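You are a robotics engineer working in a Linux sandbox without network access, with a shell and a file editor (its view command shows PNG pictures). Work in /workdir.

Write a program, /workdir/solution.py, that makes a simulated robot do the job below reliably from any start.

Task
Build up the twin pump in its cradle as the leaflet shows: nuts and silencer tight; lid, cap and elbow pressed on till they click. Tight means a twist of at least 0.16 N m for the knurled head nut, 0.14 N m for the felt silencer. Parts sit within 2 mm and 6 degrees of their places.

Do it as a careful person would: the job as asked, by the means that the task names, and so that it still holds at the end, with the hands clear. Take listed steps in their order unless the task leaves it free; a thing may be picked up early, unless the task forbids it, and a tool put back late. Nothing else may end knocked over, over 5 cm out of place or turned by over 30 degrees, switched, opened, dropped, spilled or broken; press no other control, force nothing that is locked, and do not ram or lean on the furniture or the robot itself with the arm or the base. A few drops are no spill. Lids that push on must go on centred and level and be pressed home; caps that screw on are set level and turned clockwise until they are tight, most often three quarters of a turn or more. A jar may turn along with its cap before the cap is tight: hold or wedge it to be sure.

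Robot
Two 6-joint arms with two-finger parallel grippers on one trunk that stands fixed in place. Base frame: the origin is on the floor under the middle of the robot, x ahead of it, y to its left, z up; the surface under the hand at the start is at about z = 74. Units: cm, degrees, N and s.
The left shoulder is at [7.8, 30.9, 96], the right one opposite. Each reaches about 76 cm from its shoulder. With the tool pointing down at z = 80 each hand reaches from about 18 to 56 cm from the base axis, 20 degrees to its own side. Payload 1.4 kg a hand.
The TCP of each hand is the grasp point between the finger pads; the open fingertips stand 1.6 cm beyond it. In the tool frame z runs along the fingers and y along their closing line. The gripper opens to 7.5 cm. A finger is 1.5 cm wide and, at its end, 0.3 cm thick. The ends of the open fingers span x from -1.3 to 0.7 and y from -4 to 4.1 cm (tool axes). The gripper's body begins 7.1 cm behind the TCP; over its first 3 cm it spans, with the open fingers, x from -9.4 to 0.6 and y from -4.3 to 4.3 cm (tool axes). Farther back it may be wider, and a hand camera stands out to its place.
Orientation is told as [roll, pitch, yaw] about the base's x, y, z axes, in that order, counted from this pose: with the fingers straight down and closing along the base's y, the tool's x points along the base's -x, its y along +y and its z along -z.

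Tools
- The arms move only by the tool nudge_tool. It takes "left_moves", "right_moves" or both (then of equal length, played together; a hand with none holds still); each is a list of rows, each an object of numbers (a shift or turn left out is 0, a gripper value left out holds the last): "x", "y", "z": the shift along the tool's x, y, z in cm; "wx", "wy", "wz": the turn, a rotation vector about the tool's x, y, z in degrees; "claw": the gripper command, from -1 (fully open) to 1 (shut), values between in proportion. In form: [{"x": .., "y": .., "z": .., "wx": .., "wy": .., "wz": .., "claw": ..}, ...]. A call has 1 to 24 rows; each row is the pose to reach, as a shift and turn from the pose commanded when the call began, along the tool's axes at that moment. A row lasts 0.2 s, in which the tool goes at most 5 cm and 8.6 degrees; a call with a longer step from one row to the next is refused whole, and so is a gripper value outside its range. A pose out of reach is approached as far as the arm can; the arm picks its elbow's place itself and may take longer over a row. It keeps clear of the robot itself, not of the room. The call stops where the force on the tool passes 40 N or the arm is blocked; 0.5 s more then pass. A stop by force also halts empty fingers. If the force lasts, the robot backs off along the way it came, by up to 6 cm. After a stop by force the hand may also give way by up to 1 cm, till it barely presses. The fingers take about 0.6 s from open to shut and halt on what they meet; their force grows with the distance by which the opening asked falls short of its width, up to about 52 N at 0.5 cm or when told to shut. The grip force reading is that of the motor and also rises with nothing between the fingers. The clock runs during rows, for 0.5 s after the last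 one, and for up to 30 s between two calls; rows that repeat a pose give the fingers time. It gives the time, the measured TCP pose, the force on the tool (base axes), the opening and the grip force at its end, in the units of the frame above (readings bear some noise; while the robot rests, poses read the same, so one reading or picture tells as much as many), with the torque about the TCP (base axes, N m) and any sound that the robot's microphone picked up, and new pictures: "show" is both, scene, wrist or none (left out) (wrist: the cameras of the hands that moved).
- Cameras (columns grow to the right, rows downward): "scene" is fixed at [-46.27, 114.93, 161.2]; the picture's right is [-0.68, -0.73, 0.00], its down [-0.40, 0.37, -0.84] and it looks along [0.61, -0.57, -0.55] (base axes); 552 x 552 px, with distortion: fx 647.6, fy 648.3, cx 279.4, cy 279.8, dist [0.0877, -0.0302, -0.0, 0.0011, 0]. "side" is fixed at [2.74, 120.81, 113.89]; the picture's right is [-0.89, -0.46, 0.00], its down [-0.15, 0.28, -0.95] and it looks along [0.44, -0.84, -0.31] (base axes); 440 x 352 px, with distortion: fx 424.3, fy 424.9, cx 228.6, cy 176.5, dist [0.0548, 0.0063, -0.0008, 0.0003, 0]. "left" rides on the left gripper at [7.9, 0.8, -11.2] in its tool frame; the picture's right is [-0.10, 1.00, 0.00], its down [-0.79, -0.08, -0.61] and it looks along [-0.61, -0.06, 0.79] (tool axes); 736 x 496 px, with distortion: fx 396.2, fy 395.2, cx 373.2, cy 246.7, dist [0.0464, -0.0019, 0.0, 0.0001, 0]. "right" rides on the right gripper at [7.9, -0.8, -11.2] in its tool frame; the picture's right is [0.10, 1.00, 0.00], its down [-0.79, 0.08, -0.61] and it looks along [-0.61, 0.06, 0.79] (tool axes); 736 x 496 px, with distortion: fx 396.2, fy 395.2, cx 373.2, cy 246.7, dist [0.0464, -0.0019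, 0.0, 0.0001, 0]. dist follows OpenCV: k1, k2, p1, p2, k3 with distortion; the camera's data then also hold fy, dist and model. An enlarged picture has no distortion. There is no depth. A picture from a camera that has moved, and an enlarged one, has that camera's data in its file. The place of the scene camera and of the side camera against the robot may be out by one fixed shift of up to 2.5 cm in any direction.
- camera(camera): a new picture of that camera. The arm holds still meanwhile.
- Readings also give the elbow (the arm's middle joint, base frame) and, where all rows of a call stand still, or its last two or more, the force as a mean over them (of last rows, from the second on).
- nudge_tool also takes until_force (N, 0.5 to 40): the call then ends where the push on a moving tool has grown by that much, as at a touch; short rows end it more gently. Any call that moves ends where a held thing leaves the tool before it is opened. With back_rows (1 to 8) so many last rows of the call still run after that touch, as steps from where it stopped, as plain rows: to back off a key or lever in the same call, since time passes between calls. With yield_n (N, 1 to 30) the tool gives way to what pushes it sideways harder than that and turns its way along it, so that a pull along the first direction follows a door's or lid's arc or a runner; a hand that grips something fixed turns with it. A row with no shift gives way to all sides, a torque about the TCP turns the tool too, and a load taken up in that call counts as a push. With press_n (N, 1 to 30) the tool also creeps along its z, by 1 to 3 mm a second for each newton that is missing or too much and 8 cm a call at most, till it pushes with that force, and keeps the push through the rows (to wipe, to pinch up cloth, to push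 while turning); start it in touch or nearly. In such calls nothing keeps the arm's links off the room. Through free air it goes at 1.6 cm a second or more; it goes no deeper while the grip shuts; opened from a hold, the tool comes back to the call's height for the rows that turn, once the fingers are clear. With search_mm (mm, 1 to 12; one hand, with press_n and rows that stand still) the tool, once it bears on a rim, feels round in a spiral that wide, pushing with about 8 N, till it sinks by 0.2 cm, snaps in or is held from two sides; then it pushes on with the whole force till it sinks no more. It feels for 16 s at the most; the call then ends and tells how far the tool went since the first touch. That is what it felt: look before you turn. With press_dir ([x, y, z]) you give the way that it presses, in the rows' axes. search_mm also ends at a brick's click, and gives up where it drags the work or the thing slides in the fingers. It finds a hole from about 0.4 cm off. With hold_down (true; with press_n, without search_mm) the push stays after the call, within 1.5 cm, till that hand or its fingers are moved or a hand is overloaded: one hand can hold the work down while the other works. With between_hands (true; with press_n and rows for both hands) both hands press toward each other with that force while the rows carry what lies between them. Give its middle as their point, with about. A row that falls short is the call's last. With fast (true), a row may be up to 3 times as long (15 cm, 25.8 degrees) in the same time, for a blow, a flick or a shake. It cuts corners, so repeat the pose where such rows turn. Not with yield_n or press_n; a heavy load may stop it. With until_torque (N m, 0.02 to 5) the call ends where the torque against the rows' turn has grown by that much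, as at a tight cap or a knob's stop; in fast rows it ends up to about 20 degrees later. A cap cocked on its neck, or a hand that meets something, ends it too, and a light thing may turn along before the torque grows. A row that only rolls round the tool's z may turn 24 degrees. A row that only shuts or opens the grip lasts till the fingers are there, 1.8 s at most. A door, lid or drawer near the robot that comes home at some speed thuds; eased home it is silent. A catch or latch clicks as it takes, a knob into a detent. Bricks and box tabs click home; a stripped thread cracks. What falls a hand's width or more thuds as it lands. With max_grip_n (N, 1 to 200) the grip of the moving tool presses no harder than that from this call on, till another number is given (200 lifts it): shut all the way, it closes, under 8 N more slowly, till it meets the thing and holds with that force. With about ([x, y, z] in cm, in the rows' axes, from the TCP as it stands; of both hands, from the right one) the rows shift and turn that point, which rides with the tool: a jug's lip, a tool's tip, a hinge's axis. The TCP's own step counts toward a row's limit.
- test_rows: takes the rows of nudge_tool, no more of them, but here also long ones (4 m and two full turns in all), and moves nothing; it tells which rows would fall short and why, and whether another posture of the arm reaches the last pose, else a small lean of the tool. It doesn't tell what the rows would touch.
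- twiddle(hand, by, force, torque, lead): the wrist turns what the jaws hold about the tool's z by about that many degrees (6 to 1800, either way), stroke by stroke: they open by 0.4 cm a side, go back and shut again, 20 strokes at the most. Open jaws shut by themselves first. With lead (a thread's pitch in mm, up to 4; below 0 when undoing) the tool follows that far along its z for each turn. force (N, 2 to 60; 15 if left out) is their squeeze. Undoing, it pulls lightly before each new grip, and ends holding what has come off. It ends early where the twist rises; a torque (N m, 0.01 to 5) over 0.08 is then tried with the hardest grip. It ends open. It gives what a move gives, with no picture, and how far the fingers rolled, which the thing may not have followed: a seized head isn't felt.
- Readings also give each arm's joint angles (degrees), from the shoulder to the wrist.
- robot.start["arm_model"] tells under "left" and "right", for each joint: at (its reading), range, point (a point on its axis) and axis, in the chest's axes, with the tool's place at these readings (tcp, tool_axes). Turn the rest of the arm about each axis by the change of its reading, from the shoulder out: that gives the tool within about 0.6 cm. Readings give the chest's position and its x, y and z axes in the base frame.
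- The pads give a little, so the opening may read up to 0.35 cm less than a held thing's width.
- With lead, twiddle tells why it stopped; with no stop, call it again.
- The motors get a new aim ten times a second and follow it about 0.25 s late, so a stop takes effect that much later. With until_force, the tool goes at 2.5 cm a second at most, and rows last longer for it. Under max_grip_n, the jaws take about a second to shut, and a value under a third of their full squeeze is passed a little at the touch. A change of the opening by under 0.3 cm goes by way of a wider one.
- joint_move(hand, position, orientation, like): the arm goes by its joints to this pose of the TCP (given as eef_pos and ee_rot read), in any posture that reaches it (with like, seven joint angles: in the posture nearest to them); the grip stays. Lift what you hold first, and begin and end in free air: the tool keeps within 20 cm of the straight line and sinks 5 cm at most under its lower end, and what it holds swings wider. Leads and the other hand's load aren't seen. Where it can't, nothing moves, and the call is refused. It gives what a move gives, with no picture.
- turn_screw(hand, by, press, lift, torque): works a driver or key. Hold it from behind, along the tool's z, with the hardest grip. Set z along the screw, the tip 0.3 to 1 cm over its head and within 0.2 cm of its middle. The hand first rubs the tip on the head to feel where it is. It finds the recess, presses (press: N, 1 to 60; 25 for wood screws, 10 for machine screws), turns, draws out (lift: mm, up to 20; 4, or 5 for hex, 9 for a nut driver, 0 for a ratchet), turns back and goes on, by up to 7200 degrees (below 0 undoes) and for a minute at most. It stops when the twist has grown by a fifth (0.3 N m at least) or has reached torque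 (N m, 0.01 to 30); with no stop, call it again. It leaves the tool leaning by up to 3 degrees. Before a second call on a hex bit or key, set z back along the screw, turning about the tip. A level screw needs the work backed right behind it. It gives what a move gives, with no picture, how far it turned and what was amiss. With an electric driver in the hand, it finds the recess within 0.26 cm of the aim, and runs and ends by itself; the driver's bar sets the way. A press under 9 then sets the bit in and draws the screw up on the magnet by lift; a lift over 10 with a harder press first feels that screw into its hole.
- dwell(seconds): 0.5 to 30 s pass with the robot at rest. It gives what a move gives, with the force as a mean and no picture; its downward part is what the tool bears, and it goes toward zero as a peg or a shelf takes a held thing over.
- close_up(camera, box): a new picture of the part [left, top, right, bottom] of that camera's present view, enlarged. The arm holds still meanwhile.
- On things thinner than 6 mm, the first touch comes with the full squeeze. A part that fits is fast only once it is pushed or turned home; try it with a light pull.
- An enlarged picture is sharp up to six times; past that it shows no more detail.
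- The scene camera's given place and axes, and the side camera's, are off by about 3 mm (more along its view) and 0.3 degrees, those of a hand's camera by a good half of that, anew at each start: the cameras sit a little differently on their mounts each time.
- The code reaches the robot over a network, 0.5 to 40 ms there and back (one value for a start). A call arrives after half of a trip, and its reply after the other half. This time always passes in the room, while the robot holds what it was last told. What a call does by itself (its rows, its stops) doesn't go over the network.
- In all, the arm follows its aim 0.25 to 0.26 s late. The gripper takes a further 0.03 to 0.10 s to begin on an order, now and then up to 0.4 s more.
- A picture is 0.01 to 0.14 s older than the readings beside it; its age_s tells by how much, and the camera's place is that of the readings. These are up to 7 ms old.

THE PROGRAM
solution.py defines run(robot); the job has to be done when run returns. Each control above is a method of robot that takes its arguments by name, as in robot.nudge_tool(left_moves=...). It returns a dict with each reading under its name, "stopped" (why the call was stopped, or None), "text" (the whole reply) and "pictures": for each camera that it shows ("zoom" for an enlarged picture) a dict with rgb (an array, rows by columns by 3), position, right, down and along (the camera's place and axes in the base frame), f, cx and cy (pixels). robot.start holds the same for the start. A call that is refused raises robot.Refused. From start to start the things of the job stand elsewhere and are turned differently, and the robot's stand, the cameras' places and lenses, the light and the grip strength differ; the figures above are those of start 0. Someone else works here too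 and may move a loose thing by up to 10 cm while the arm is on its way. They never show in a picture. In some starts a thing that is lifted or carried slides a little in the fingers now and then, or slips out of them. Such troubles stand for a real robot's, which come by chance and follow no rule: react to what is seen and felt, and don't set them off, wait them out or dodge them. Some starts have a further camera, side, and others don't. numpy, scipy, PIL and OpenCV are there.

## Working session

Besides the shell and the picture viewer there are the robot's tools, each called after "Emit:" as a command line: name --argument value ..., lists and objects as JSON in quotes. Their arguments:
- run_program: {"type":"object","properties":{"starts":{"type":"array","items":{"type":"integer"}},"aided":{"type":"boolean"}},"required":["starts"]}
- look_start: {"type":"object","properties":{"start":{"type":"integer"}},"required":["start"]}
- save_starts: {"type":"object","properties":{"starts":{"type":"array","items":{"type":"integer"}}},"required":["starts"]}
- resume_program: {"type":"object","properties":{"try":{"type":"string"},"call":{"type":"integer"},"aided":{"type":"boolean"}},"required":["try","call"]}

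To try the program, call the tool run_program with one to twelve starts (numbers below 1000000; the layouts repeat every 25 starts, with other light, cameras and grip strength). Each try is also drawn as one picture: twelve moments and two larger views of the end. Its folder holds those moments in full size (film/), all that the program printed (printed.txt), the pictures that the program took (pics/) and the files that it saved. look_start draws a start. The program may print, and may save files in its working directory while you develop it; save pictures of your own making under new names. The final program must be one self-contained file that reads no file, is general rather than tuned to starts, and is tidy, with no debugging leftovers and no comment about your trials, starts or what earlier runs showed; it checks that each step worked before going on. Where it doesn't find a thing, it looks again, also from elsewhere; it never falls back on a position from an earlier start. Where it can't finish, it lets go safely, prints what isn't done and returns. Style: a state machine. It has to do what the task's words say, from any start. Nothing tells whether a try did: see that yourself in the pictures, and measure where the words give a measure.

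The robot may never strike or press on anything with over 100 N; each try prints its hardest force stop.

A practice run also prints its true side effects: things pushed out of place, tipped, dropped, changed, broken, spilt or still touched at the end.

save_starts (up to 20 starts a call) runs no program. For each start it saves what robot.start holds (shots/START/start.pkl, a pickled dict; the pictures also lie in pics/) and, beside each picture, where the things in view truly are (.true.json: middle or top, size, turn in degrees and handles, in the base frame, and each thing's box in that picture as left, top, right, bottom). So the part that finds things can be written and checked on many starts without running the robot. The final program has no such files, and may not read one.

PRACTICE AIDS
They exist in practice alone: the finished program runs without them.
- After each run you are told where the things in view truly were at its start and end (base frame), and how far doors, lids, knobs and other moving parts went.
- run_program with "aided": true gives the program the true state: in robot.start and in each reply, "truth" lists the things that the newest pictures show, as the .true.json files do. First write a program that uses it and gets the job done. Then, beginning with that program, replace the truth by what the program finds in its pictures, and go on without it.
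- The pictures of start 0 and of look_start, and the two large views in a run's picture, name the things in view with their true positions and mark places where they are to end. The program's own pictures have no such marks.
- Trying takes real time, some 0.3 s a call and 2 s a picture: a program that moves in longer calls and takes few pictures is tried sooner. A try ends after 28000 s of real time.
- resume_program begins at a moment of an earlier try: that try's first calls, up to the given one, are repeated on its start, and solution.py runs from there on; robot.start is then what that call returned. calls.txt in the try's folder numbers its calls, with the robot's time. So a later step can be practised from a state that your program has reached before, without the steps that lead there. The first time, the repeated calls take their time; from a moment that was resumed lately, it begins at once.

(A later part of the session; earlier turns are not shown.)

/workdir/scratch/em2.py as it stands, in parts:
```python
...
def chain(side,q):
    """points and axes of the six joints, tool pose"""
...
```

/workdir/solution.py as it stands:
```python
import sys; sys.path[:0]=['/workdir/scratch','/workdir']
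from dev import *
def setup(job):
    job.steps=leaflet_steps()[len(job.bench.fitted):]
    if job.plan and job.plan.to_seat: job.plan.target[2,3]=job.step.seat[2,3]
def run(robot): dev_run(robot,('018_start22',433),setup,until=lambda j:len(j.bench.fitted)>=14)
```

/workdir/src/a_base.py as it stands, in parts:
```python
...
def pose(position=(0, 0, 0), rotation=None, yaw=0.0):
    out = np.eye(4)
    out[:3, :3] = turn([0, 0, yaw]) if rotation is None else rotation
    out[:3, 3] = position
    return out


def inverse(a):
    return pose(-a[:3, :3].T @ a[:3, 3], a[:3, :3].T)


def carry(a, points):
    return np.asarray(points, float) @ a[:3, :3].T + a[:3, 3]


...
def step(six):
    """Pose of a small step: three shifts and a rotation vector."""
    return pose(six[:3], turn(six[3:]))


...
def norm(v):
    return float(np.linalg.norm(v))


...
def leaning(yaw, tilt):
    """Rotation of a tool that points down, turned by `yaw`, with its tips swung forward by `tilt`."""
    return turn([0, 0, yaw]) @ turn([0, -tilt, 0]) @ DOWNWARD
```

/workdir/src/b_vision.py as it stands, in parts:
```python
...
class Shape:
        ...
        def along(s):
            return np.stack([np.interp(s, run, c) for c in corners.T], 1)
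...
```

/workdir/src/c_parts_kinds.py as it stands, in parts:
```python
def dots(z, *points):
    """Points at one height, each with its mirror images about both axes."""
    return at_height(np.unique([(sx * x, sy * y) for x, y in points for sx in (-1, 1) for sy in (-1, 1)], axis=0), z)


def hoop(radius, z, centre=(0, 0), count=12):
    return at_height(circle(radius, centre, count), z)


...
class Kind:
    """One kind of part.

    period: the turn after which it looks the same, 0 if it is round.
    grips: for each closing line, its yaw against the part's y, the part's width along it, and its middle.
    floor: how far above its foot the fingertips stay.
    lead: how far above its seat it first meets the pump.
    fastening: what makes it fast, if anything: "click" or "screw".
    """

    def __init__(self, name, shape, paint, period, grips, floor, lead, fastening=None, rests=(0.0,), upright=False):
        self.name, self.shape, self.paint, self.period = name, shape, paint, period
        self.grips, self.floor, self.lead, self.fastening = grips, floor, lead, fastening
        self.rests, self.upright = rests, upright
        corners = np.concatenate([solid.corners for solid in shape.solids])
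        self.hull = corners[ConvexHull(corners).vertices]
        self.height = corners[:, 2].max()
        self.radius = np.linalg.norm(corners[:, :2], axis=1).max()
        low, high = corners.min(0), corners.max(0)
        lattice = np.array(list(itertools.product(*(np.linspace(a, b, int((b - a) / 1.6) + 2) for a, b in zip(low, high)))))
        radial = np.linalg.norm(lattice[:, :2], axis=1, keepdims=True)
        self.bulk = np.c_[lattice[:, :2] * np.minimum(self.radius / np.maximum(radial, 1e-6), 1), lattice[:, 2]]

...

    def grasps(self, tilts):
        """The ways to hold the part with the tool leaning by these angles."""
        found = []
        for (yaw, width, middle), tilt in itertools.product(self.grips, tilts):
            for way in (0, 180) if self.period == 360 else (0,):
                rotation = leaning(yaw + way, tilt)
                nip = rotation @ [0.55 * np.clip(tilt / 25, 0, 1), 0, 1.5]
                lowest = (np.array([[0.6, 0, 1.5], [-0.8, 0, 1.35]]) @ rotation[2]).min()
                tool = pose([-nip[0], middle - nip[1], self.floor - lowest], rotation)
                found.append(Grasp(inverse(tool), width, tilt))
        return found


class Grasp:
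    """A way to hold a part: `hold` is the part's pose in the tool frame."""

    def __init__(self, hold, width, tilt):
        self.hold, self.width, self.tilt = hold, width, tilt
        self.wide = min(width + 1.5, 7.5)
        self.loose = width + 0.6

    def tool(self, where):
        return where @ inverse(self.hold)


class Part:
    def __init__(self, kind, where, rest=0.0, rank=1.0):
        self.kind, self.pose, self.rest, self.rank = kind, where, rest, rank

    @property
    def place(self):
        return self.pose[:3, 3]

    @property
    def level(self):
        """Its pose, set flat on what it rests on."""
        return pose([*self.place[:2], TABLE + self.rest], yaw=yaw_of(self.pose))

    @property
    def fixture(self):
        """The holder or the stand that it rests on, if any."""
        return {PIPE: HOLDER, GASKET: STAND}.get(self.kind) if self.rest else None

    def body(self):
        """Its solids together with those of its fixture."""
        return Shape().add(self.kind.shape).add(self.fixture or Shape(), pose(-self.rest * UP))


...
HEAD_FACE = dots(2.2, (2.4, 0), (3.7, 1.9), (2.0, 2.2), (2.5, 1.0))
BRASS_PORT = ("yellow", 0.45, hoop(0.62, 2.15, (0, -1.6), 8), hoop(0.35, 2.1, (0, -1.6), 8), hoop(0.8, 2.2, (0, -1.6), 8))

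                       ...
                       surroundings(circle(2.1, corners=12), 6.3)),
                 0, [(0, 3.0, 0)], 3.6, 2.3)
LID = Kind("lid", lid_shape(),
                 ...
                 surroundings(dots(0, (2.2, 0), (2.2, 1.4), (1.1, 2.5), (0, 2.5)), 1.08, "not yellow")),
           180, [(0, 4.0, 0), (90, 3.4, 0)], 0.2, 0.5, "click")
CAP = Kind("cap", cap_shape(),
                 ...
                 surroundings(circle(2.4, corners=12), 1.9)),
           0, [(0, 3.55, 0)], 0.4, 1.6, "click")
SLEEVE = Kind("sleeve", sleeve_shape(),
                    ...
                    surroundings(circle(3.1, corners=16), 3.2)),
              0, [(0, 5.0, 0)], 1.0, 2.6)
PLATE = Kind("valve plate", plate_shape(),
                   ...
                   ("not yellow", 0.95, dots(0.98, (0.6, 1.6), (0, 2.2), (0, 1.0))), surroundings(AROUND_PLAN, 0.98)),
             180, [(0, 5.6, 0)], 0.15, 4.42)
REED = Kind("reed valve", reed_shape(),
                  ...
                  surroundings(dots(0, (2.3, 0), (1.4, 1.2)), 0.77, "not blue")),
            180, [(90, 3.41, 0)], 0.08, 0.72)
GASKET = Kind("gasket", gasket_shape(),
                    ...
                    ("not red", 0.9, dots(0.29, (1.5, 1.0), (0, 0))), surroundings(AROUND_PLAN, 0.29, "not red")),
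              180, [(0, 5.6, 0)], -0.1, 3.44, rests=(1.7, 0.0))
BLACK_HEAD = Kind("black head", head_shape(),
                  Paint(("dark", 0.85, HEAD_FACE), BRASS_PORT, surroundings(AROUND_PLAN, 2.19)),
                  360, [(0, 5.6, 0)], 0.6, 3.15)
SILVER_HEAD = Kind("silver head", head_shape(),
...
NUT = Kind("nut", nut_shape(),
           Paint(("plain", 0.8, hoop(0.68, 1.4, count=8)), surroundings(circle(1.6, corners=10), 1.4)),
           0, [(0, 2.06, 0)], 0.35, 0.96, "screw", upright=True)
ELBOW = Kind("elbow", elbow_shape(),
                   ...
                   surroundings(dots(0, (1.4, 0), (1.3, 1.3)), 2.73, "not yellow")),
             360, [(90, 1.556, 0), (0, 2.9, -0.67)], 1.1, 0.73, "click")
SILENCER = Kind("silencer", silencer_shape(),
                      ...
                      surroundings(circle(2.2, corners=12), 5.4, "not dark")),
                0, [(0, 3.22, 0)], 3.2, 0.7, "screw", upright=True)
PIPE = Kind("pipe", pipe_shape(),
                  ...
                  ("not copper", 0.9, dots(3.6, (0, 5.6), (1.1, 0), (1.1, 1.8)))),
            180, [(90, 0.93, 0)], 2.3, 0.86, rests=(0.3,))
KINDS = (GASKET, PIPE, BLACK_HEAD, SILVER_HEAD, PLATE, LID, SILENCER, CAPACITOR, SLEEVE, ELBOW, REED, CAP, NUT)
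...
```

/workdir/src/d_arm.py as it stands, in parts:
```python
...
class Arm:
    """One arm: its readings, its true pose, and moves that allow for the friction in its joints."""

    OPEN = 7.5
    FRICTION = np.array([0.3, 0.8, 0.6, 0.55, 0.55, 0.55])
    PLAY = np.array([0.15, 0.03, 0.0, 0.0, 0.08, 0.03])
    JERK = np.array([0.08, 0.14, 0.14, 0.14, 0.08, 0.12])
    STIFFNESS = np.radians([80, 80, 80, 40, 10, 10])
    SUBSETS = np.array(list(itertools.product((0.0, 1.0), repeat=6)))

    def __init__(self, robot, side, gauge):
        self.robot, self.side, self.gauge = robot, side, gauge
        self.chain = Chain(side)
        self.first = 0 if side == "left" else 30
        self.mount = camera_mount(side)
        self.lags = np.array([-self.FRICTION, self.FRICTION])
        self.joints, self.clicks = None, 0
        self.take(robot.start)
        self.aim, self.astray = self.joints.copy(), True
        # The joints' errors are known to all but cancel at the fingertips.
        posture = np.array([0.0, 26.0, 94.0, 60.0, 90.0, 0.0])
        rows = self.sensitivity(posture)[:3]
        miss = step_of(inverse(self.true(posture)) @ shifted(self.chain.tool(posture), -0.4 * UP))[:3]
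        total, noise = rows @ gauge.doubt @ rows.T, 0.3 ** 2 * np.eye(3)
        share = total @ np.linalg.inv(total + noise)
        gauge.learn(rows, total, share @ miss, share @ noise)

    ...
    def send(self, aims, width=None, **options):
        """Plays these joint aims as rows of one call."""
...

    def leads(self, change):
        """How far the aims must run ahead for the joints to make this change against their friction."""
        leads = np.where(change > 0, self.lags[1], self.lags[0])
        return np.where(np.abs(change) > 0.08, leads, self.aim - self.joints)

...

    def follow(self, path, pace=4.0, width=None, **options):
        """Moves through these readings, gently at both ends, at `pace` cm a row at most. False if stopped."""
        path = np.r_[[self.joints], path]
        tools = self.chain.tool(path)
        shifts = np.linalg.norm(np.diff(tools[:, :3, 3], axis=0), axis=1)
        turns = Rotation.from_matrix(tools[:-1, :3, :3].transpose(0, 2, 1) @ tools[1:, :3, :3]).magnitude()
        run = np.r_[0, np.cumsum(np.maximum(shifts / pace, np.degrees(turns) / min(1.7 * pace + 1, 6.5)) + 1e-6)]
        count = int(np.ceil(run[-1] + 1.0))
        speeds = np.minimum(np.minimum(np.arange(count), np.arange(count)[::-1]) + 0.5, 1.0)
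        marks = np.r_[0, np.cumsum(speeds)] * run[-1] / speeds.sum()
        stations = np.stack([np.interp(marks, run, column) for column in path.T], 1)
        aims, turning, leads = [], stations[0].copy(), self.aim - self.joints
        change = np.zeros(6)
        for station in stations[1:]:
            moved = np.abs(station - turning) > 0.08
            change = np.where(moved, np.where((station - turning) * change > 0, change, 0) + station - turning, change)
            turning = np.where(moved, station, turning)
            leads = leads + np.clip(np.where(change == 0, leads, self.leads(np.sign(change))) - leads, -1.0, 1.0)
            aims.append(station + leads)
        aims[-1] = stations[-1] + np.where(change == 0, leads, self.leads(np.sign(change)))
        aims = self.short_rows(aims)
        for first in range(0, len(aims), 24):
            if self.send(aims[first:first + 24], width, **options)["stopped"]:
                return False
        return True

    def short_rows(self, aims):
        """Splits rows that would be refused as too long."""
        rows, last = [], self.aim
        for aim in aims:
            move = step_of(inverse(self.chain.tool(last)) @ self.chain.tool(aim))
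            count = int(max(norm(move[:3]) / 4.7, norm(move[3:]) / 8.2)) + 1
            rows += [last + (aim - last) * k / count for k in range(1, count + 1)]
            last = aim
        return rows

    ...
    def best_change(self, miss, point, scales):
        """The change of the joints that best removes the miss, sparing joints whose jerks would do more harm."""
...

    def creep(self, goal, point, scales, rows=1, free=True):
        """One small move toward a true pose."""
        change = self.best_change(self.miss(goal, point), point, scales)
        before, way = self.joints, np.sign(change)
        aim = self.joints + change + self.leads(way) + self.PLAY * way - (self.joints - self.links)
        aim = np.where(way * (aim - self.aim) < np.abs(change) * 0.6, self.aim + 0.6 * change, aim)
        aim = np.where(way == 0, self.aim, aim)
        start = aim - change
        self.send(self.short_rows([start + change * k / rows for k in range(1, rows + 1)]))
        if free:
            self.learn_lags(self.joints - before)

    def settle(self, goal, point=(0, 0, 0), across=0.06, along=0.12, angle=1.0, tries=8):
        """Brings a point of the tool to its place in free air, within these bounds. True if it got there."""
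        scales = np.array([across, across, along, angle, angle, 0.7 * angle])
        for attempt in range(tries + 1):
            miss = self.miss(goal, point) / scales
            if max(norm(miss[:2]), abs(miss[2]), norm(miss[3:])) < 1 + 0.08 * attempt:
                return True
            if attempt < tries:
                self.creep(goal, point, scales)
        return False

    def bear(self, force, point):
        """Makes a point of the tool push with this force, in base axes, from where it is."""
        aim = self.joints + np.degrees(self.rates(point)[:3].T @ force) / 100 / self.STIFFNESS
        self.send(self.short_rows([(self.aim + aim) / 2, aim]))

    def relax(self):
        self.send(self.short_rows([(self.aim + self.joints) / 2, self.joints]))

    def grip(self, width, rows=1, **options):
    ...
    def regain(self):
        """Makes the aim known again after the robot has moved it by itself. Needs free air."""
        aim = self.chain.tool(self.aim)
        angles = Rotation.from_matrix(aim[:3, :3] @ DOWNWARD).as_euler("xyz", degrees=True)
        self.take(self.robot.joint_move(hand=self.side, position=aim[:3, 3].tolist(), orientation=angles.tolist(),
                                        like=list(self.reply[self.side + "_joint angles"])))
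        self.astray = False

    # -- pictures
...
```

View /tmp/m.png

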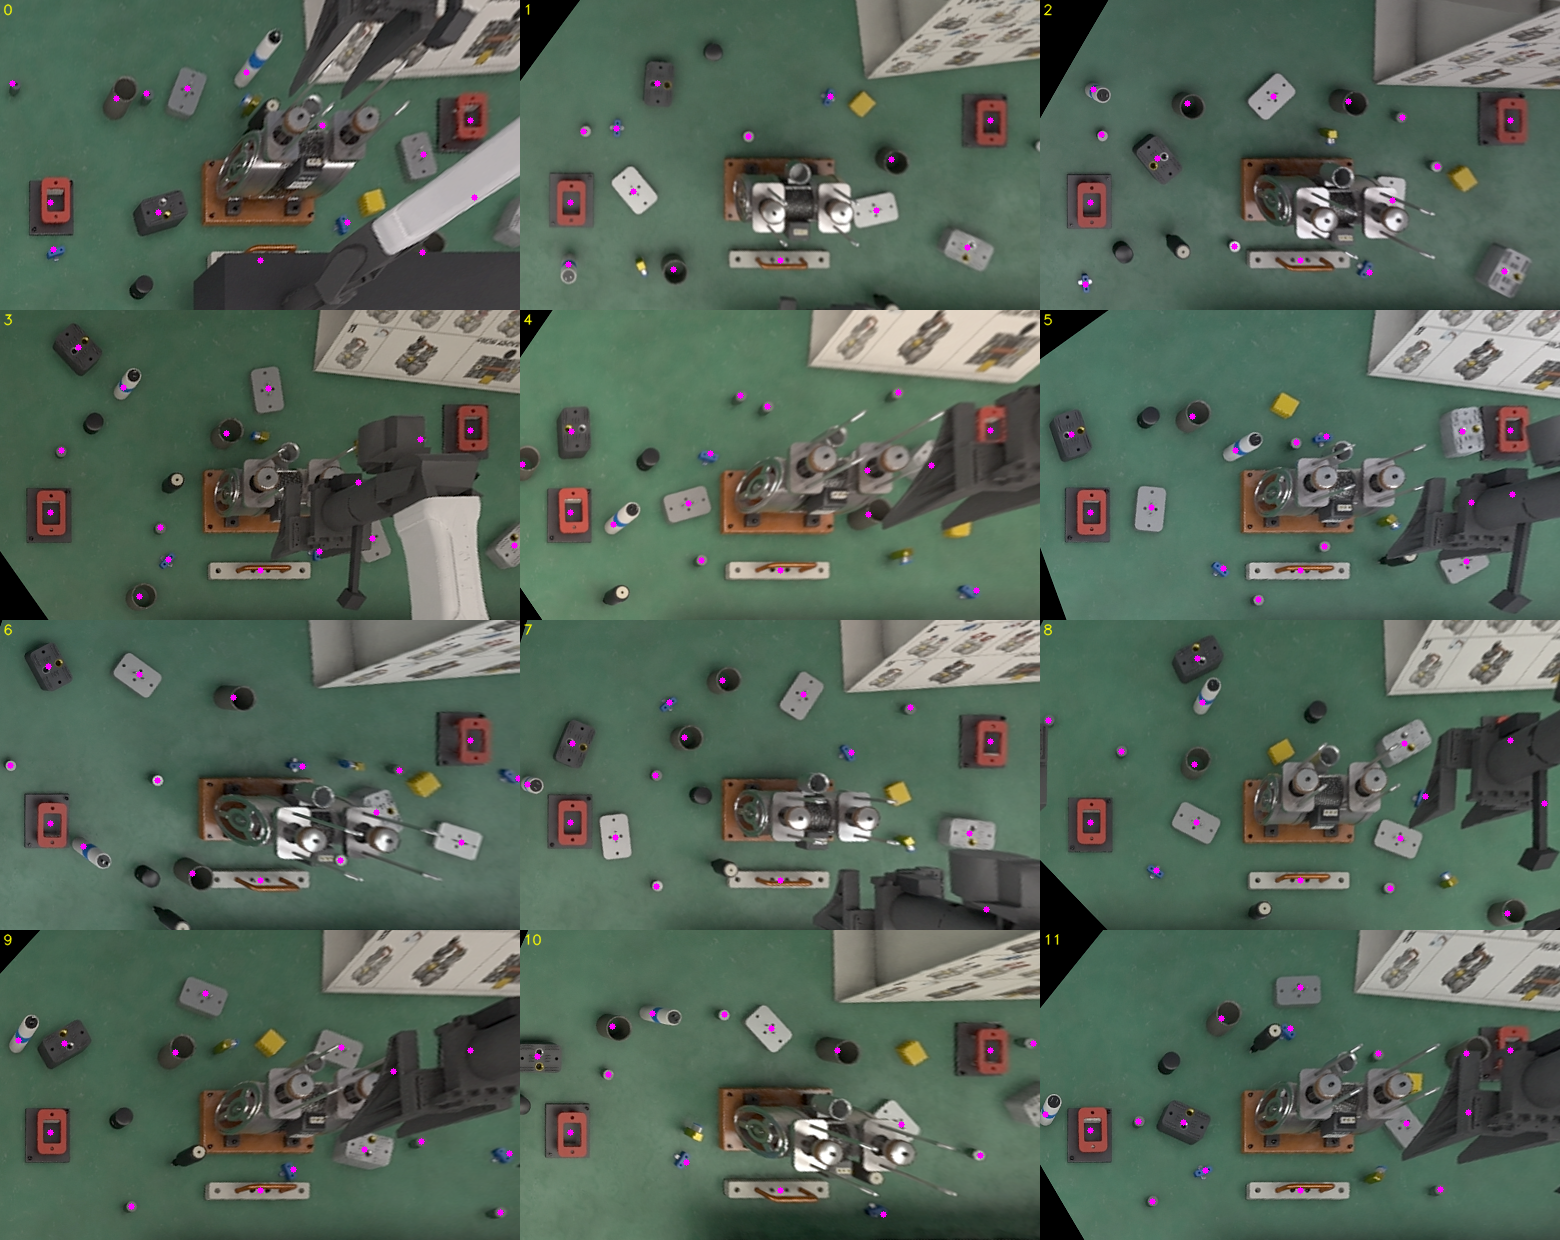

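```bash
cd /workdir; python3 - <<'EOF'
p='/workdir/src/d_arm.py'; s=open(p).read()
s=s.replace("FRICTION = np.array([0.3, 0.8, 0.6, 0.55, 0.55, 0.55])","FRICTION = np.array([0.22, 0.72, 0.52, 0.5, 0.5, 0.38])")
s=s.replace("        self.lags = np.array([-self.FRICTION, self.FRICTION])\n","        self.friction, self.sag = self.FRICTION.copy(), np.zeros(6)\n")
a=s.index('    def leads(self'); b=s.index('    def follow(self')
s=s[:a]+'''    def leads(self, way):
        """How far the aims must run ahead for the joints to move this way against their friction."""
        return np.where(way == 0, self.aim - self.joints, self.sag + way * self.friction)

    def learn_leads(self, way):
        """Takes note of how far the joints lag after they have moved this way in free air."""
        miss = self.aim - self.joints - self.leads(way)
        usual = miss.clip(-0.4, 0.4)
        self.sag += 0.15 * usual + 0.7 * (miss - usual)
        self.friction = np.clip(self.friction + 0.06 * usual * way, 0.5 * self.FRICTION, 1.6 * self.FRICTION)

    def strain(self, force, point, joints):
        """How far the aims must lie beyond the joints for a point of the tool to push with this force."""
        rates = self.chain.rates(joints, carry(self.chain.tool(joints), point))
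        return np.degrees(rates[:3].T @ force) / 100 / self.STIFFNESS

'''+s[b:]
a=s.index('    def follow(self'); b=s.index('    def short_rows')
s=s[:a]+'''    def follow(self, path, pace=4.0, width=None, push=None, **options):
        """Moves through these readings, gently at both ends, at `pace` cm a row at most. False if stopped.

        With `push`, the fingertips bear down with so many newtons all along.
        """
        path = np.r_[[self.joints], path]
        tools = self.chain.tool(path)
        shifts = np.linalg.norm(np.diff(tools[:, :3, 3], axis=0), axis=1)
        turns = Rotation.from_matrix(tools[:-1, :3, :3].transpose(0, 2, 1) @ tools[1:, :3, :3]).magnitude()
        run = np.r_[0, np.cumsum(np.maximum(shifts / pace, np.degrees(turns) / min(1.7 * pace + 1, 7.5)) + 1e-6)]
        count = int(np.ceil(run[-1] + 1.0))
        speeds = np.minimum(np.minimum(np.arange(count), np.arange(count)[::-1]) + 0.5, 1.0)
        marks = np.r_[0, np.cumsum(speeds)] * run[-1] / speeds.sum()
        stations = np.stack([np.interp(marks, run, column) for column in path.T], 1)
        aims, turning, change = [], stations[0], np.zeros(6)
        idle = self.aim - self.joints if push is None else self.sag
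        for station in stations[1:]:
            moved = np.abs(station - turning) > 0.08
            change = np.where(moved, np.where((station - turning) * change > 0, change, 0) + station - turning, change)
            turning = np.where(moved, station, turning)
            aims.append(station + np.where(change == 0, idle, self.leads(np.sign(change)))
                        + self.strain(-(push or 0) * UP, self.TIPS, station))
        aims = self.short_rows(aims)
        for first in range(0, len(aims), 24):
            if self.send(aims[first:first + 24], width, **options)["stopped"]:
                return False
        if push is None and run[-1] > 3:
            self.learn_leads(np.sign(change) * (np.abs(change) > 1))
        return True

'''+s[b:]
s=s.replace("    OPEN = 7.5\n","    OPEN = 7.5\n    TIPS = np.array([0.0, 0.0, 1.5])\n")
a=s.index('    def creep(self'); b=s.index('    def settle(self')
s=s[:a]+'''    def creep(self, goal, point, scales):
        """One small move toward a true pose, in free air."""
        change = self.best_change(self.miss(goal, point), point, scales)
        before, way = self.joints, np.sign(change)
        aim = self.links + change + self.leads(way) + self.PLAY * way
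        aim = np.where(way * (aim - self.aim) < np.abs(change) * 0.6, self.aim + 0.6 * change, aim)
        self.send(self.short_rows([np.where(way == 0, self.aim, aim)]))
        self.learn_leads(way * (way * (self.joints - before) > 0.25))

'''+s[b:]
s=s.replace("        aim = self.joints + np.degrees(self.rates(point)[:3].T @ force) / 100 / self.STIFFNESS\n","        aim = self.joints + self.sag + self.strain(force, point, self.joints)\n")
s=s.replace('''        self.send(self.short_rows([(self.aim + self.joints) / 2, self.joints]))
''','''        self.bear(np.zeros(3), self.TIPS)
''')
s=s.replace('''        self.astray = False
''','''        self.astray, self.sag = False, np.zeros(6)
''')
open(p,'w').write(s)

p='/workdir/src/c_parts_kinds.py'; s=open(p).read()
s=s.replace('''    grips: for each closing line, its yaw against the part's y, the part's width along it, and its middle.
    floor: how far above its foot the fingertips stay.
''','''    grips: for each closing line, its yaw against the part's y, the part's width along it, its middle,
        and how far above the part's foot the fingertips stay.
''')
s=s.replace('''    fastening: what makes it fast, if anything: "click" or "screw".
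''','''    fastening: what makes it fast, if anything: "click" or "screw".
    rests: the heights over the table at which it may lie.
    touches: points on its top by which it can be dragged.
''')
s=s.replace('''grips, floor, lead, fastening=None, rests=(0.0,), upright=False):''','''grips, lead, fastening=None, rests=(0.0,), touches=()):''')
s=s.replace('''        self.grips, self.floor, self.lead, self.fastening = grips, floor, lead, fastening
        self.rests, self.upright = rests, upright
''','''        self.grips, self.lead, self.fastening, self.rests, self.touches = grips, lead, fastening, rests, touches
''')
a=s.index('    def grasps(self'); b=s.index('class Part:')
s=s[:a]+'''    def grasps(self, tilts):
        """The ways to hold the part with the tool leaning by these angles."""
        found = []
        for (yaw, width, middle, floor), tilt in itertools.product(self.grips, tilts):
            for way in (0, 180) if self.period == 360 else (0,):
                rotation = leaning(yaw + way, tilt)
                nip = rotation @ [0.55 * np.clip(tilt / 25, -1, 1), 0, 1.5]
                tool = pose([-nip[0], middle - nip[1], floor - lowest_tip(rotation)[2]], rotation)
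                found.append(Grasp(inverse(tool), width, tilt, self.height - floor))
        return found


def lowest_tip(rotation):
    """From the TCP to the lowest corner of the shut fingers, in base axes."""
    corners = np.array([(x, y, z) for x, z in ((0.6, 1.5), (-0.8, 1.35)) for y in (-0.3, 0.3)]) @ rotation.T
    return corners[np.argmin(corners[:, 2])]


class Grasp:
    """A way to hold a part: `hold` is the part's pose in the tool frame, `depth` how far the fingers reach down it."""

    def __init__(self, hold, width, tilt, depth):
        self.hold, self.width, self.tilt, self.depth = hold, width, tilt, depth
        self.wide, self.loose = min(width + 1.5, 7.5), width + 0.6
        self.most_slant = np.degrees(np.arcsin(min(0.5 * depth / (width + 0.5), 0.28)))

    def tool(self, where, slant=0.0):
        """The tool's pose at the part. With `slant`, one finger stands higher, and the part tips as they shut."""
        pivot = pose([0, -np.sign(slant) * self.width / 2, 1.5])
        level = self.hold[:3, 2]
        return where @ inverse(self.hold) @ pivot @ step([0, 0, 0, *slant * np.cross(level, [0, 1, 0])]) @ inverse(pivot)


'''+s[b:]
for old,new in (('0, [(0, 3.0, 0)], 3.6, 2.3)','0, [(0, 3.0, 0, 3.6)], 2.3)'),
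 ('180, [(0, 4.0, 0), (90, 3.4, 0)], 0.2, 0.5, "click")','180, [(0, 4.0, 0, 0.15), (90, 3.4, 0, 0.15)], 0.5, "click", touches=dots(1.08, (0, 0)))'),
 ('0, [(0, 3.55, 0)], 0.4, 1.6, "click")','0, [(0, 3.55, 0, 0.4)], 1.6, "click", touches=dots(1.88, (0, 0)))'),
 ('0, [(0, 5.0, 0)], 1.0, 2.6)','0, [(0, 5.0, 0, 1.0)], 2.6, touches=hoop(2.3, 3.2, count=6))'),
 ('180, [(0, 5.6, 0)], 0.15, 4.42)','180, [(0, 5.6, 0, 0.15)], 4.39, touches=dots(0.98, (2.4, 0), (2.6, 1.6), (0.6, 1.9)))'),
 ('180, [(90, 3.41, 0)], 0.08, 0.72)','180, [(90, 3.41, 0, 0.08), (0, 1.2, 0, 0.24)], 0.72, touches=dots(0.77, (0, 0)))'),
 ('180, [(0, 5.6, 0)], -0.1, 3.44, rests=(1.7, 0.0))','180, [(0, 5.6, 0, -0.1)], 3.42, rests=(1.7, 0.0), touches=dots(0.29, (3.4, 1.4)))'),
 ('360, [(0, 5.6, 0)], 0.6, 3.15)','360, [(0, 5.6, 0, 0.6)], 3.12, touches=HEAD_TOUCHES)'),
 ('0, [(0, 2.06, 0)], 0.35, 0.96, "screw", upright=True)','0, [(0, 2.06, 0, 0.35)], 0.93, "screw", touches=dots(1.4, (0, 0)))'),
 ('360, [(90, 1.556, 0), (0, 2.9, -0.67)], 1.1, 0.73, "click")','360, [(90, 1.556, 0, 1.1), (0, 2.9, -0.67, 1.1)], 0.73, "click")'),
 ('0, [(0, 3.22, 0)], 3.2, 0.7, "screw", upright=True)','0, [(0, 3.22, 0, 3.2)], 0.7, "screw")'),
 ('180, [(90, 0.93, 0)], 2.3, 0.86, rests=(0.3,))','180, [(90, 0.93, 0, 2.3)], 0.86, rests=(0.3,))'),
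 ('BRASS_PORT = (','HEAD_TOUCHES = dots(2.19, (2.4, 0), (3.2, 1.0), (0, 0))\nBRASS_PORT = (')):
    assert old in s,old; s=s.replace(old,new)
open(p,'w').write(s)
EOF
./py - <<'EOF'
from load import *
for g in NUT.grasps([0,30,-20]):
    for sl in (-12,0,12):
        T=g.tool(np.eye(4),sl); print(g.tilt,sl,carry(T,[[0,-1.03,1.5],[0,1.03,1.5]]).ravel(),T[:3,2],g.most_slant)
EOF
```

```text
0 -12 [ 0.   -0.98 -0.08  0.    1.03  0.35] [ 0.    0.21 -0.98] 11.834072448872826
0 0 [ 0.   -1.03  0.35  0.    1.03  0.35] [ 0.  0. -1.] 11.834072448872826
0 12 [ 0.   -1.03  0.35  0.    0.98 -0.08] [ 0.   -0.21 -0.98] 11.834072448872826
30 -12 [ 0.48 -0.98  0.22  0.48  1.03  0.65] [ 0.5   0.18 -0.85] 11.834072448872826
30 0 [ 0.48 -1.03  0.65  0.48  1.03  0.65] [ 0.5   0.   -0.87] 11.834072448872826
30 12 [ 0.48 -1.03  0.65  0.48  0.98  0.22] [ 0.5  -0.18 -0.85] 11.834072448872826
-20 -12 [-0.41 -0.98  0.05 -0.41  1.03  0.48] [-0.34  0.2  -0.92] 11.834072448872826
-20 0 [-0.41 -1.03  0.48 -0.41  1.03  0.48] [-0.34  0.   -0.94] 11.834072448872826
-20 12 [-0.41 -1.03  0.48 -0.41  0.98  0.05] [-0.34 -0.2  -0.92] 11.834072448872826
```

```bash
cd /workdir && wc -l src/*.py dev.py load.py solution.py scratch/*.py
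```

```text
   105 src/a_base.py
   409 src/b_vision.py
   173 src/c_parts.py
   164 src/c_parts_kinds.py
   368 src/d_arm.py
    83 src/e_route.py
   199 src/f_bench.py
   297 src/g_hand.py
   305 src/h_job.py
    79 dev.py
    22 load.py
     6 solution.py
     9 scratch/chk.py
    63 scratch/collect.py
    15 scratch/det.py
    39 scratch/dims.py
    14 scratch/dims2.py
    23 scratch/em1.py
    25 scratch/em2.py
    42 scratch/em3.py
    22 scratch/far.py
     8 scratch/fr1.py
    12 scratch/hand1.py
     9 scratch/kfit.py
     3 scratch/lay.py
    40 scratch/offline.py
    13 scratch/others.py
    22 scratch/room.py
    26 scratch/room2.py
    49 scratch/survey.py
     8 scratch/t1.py
     7 scratch/v1.py
  2659 total
```

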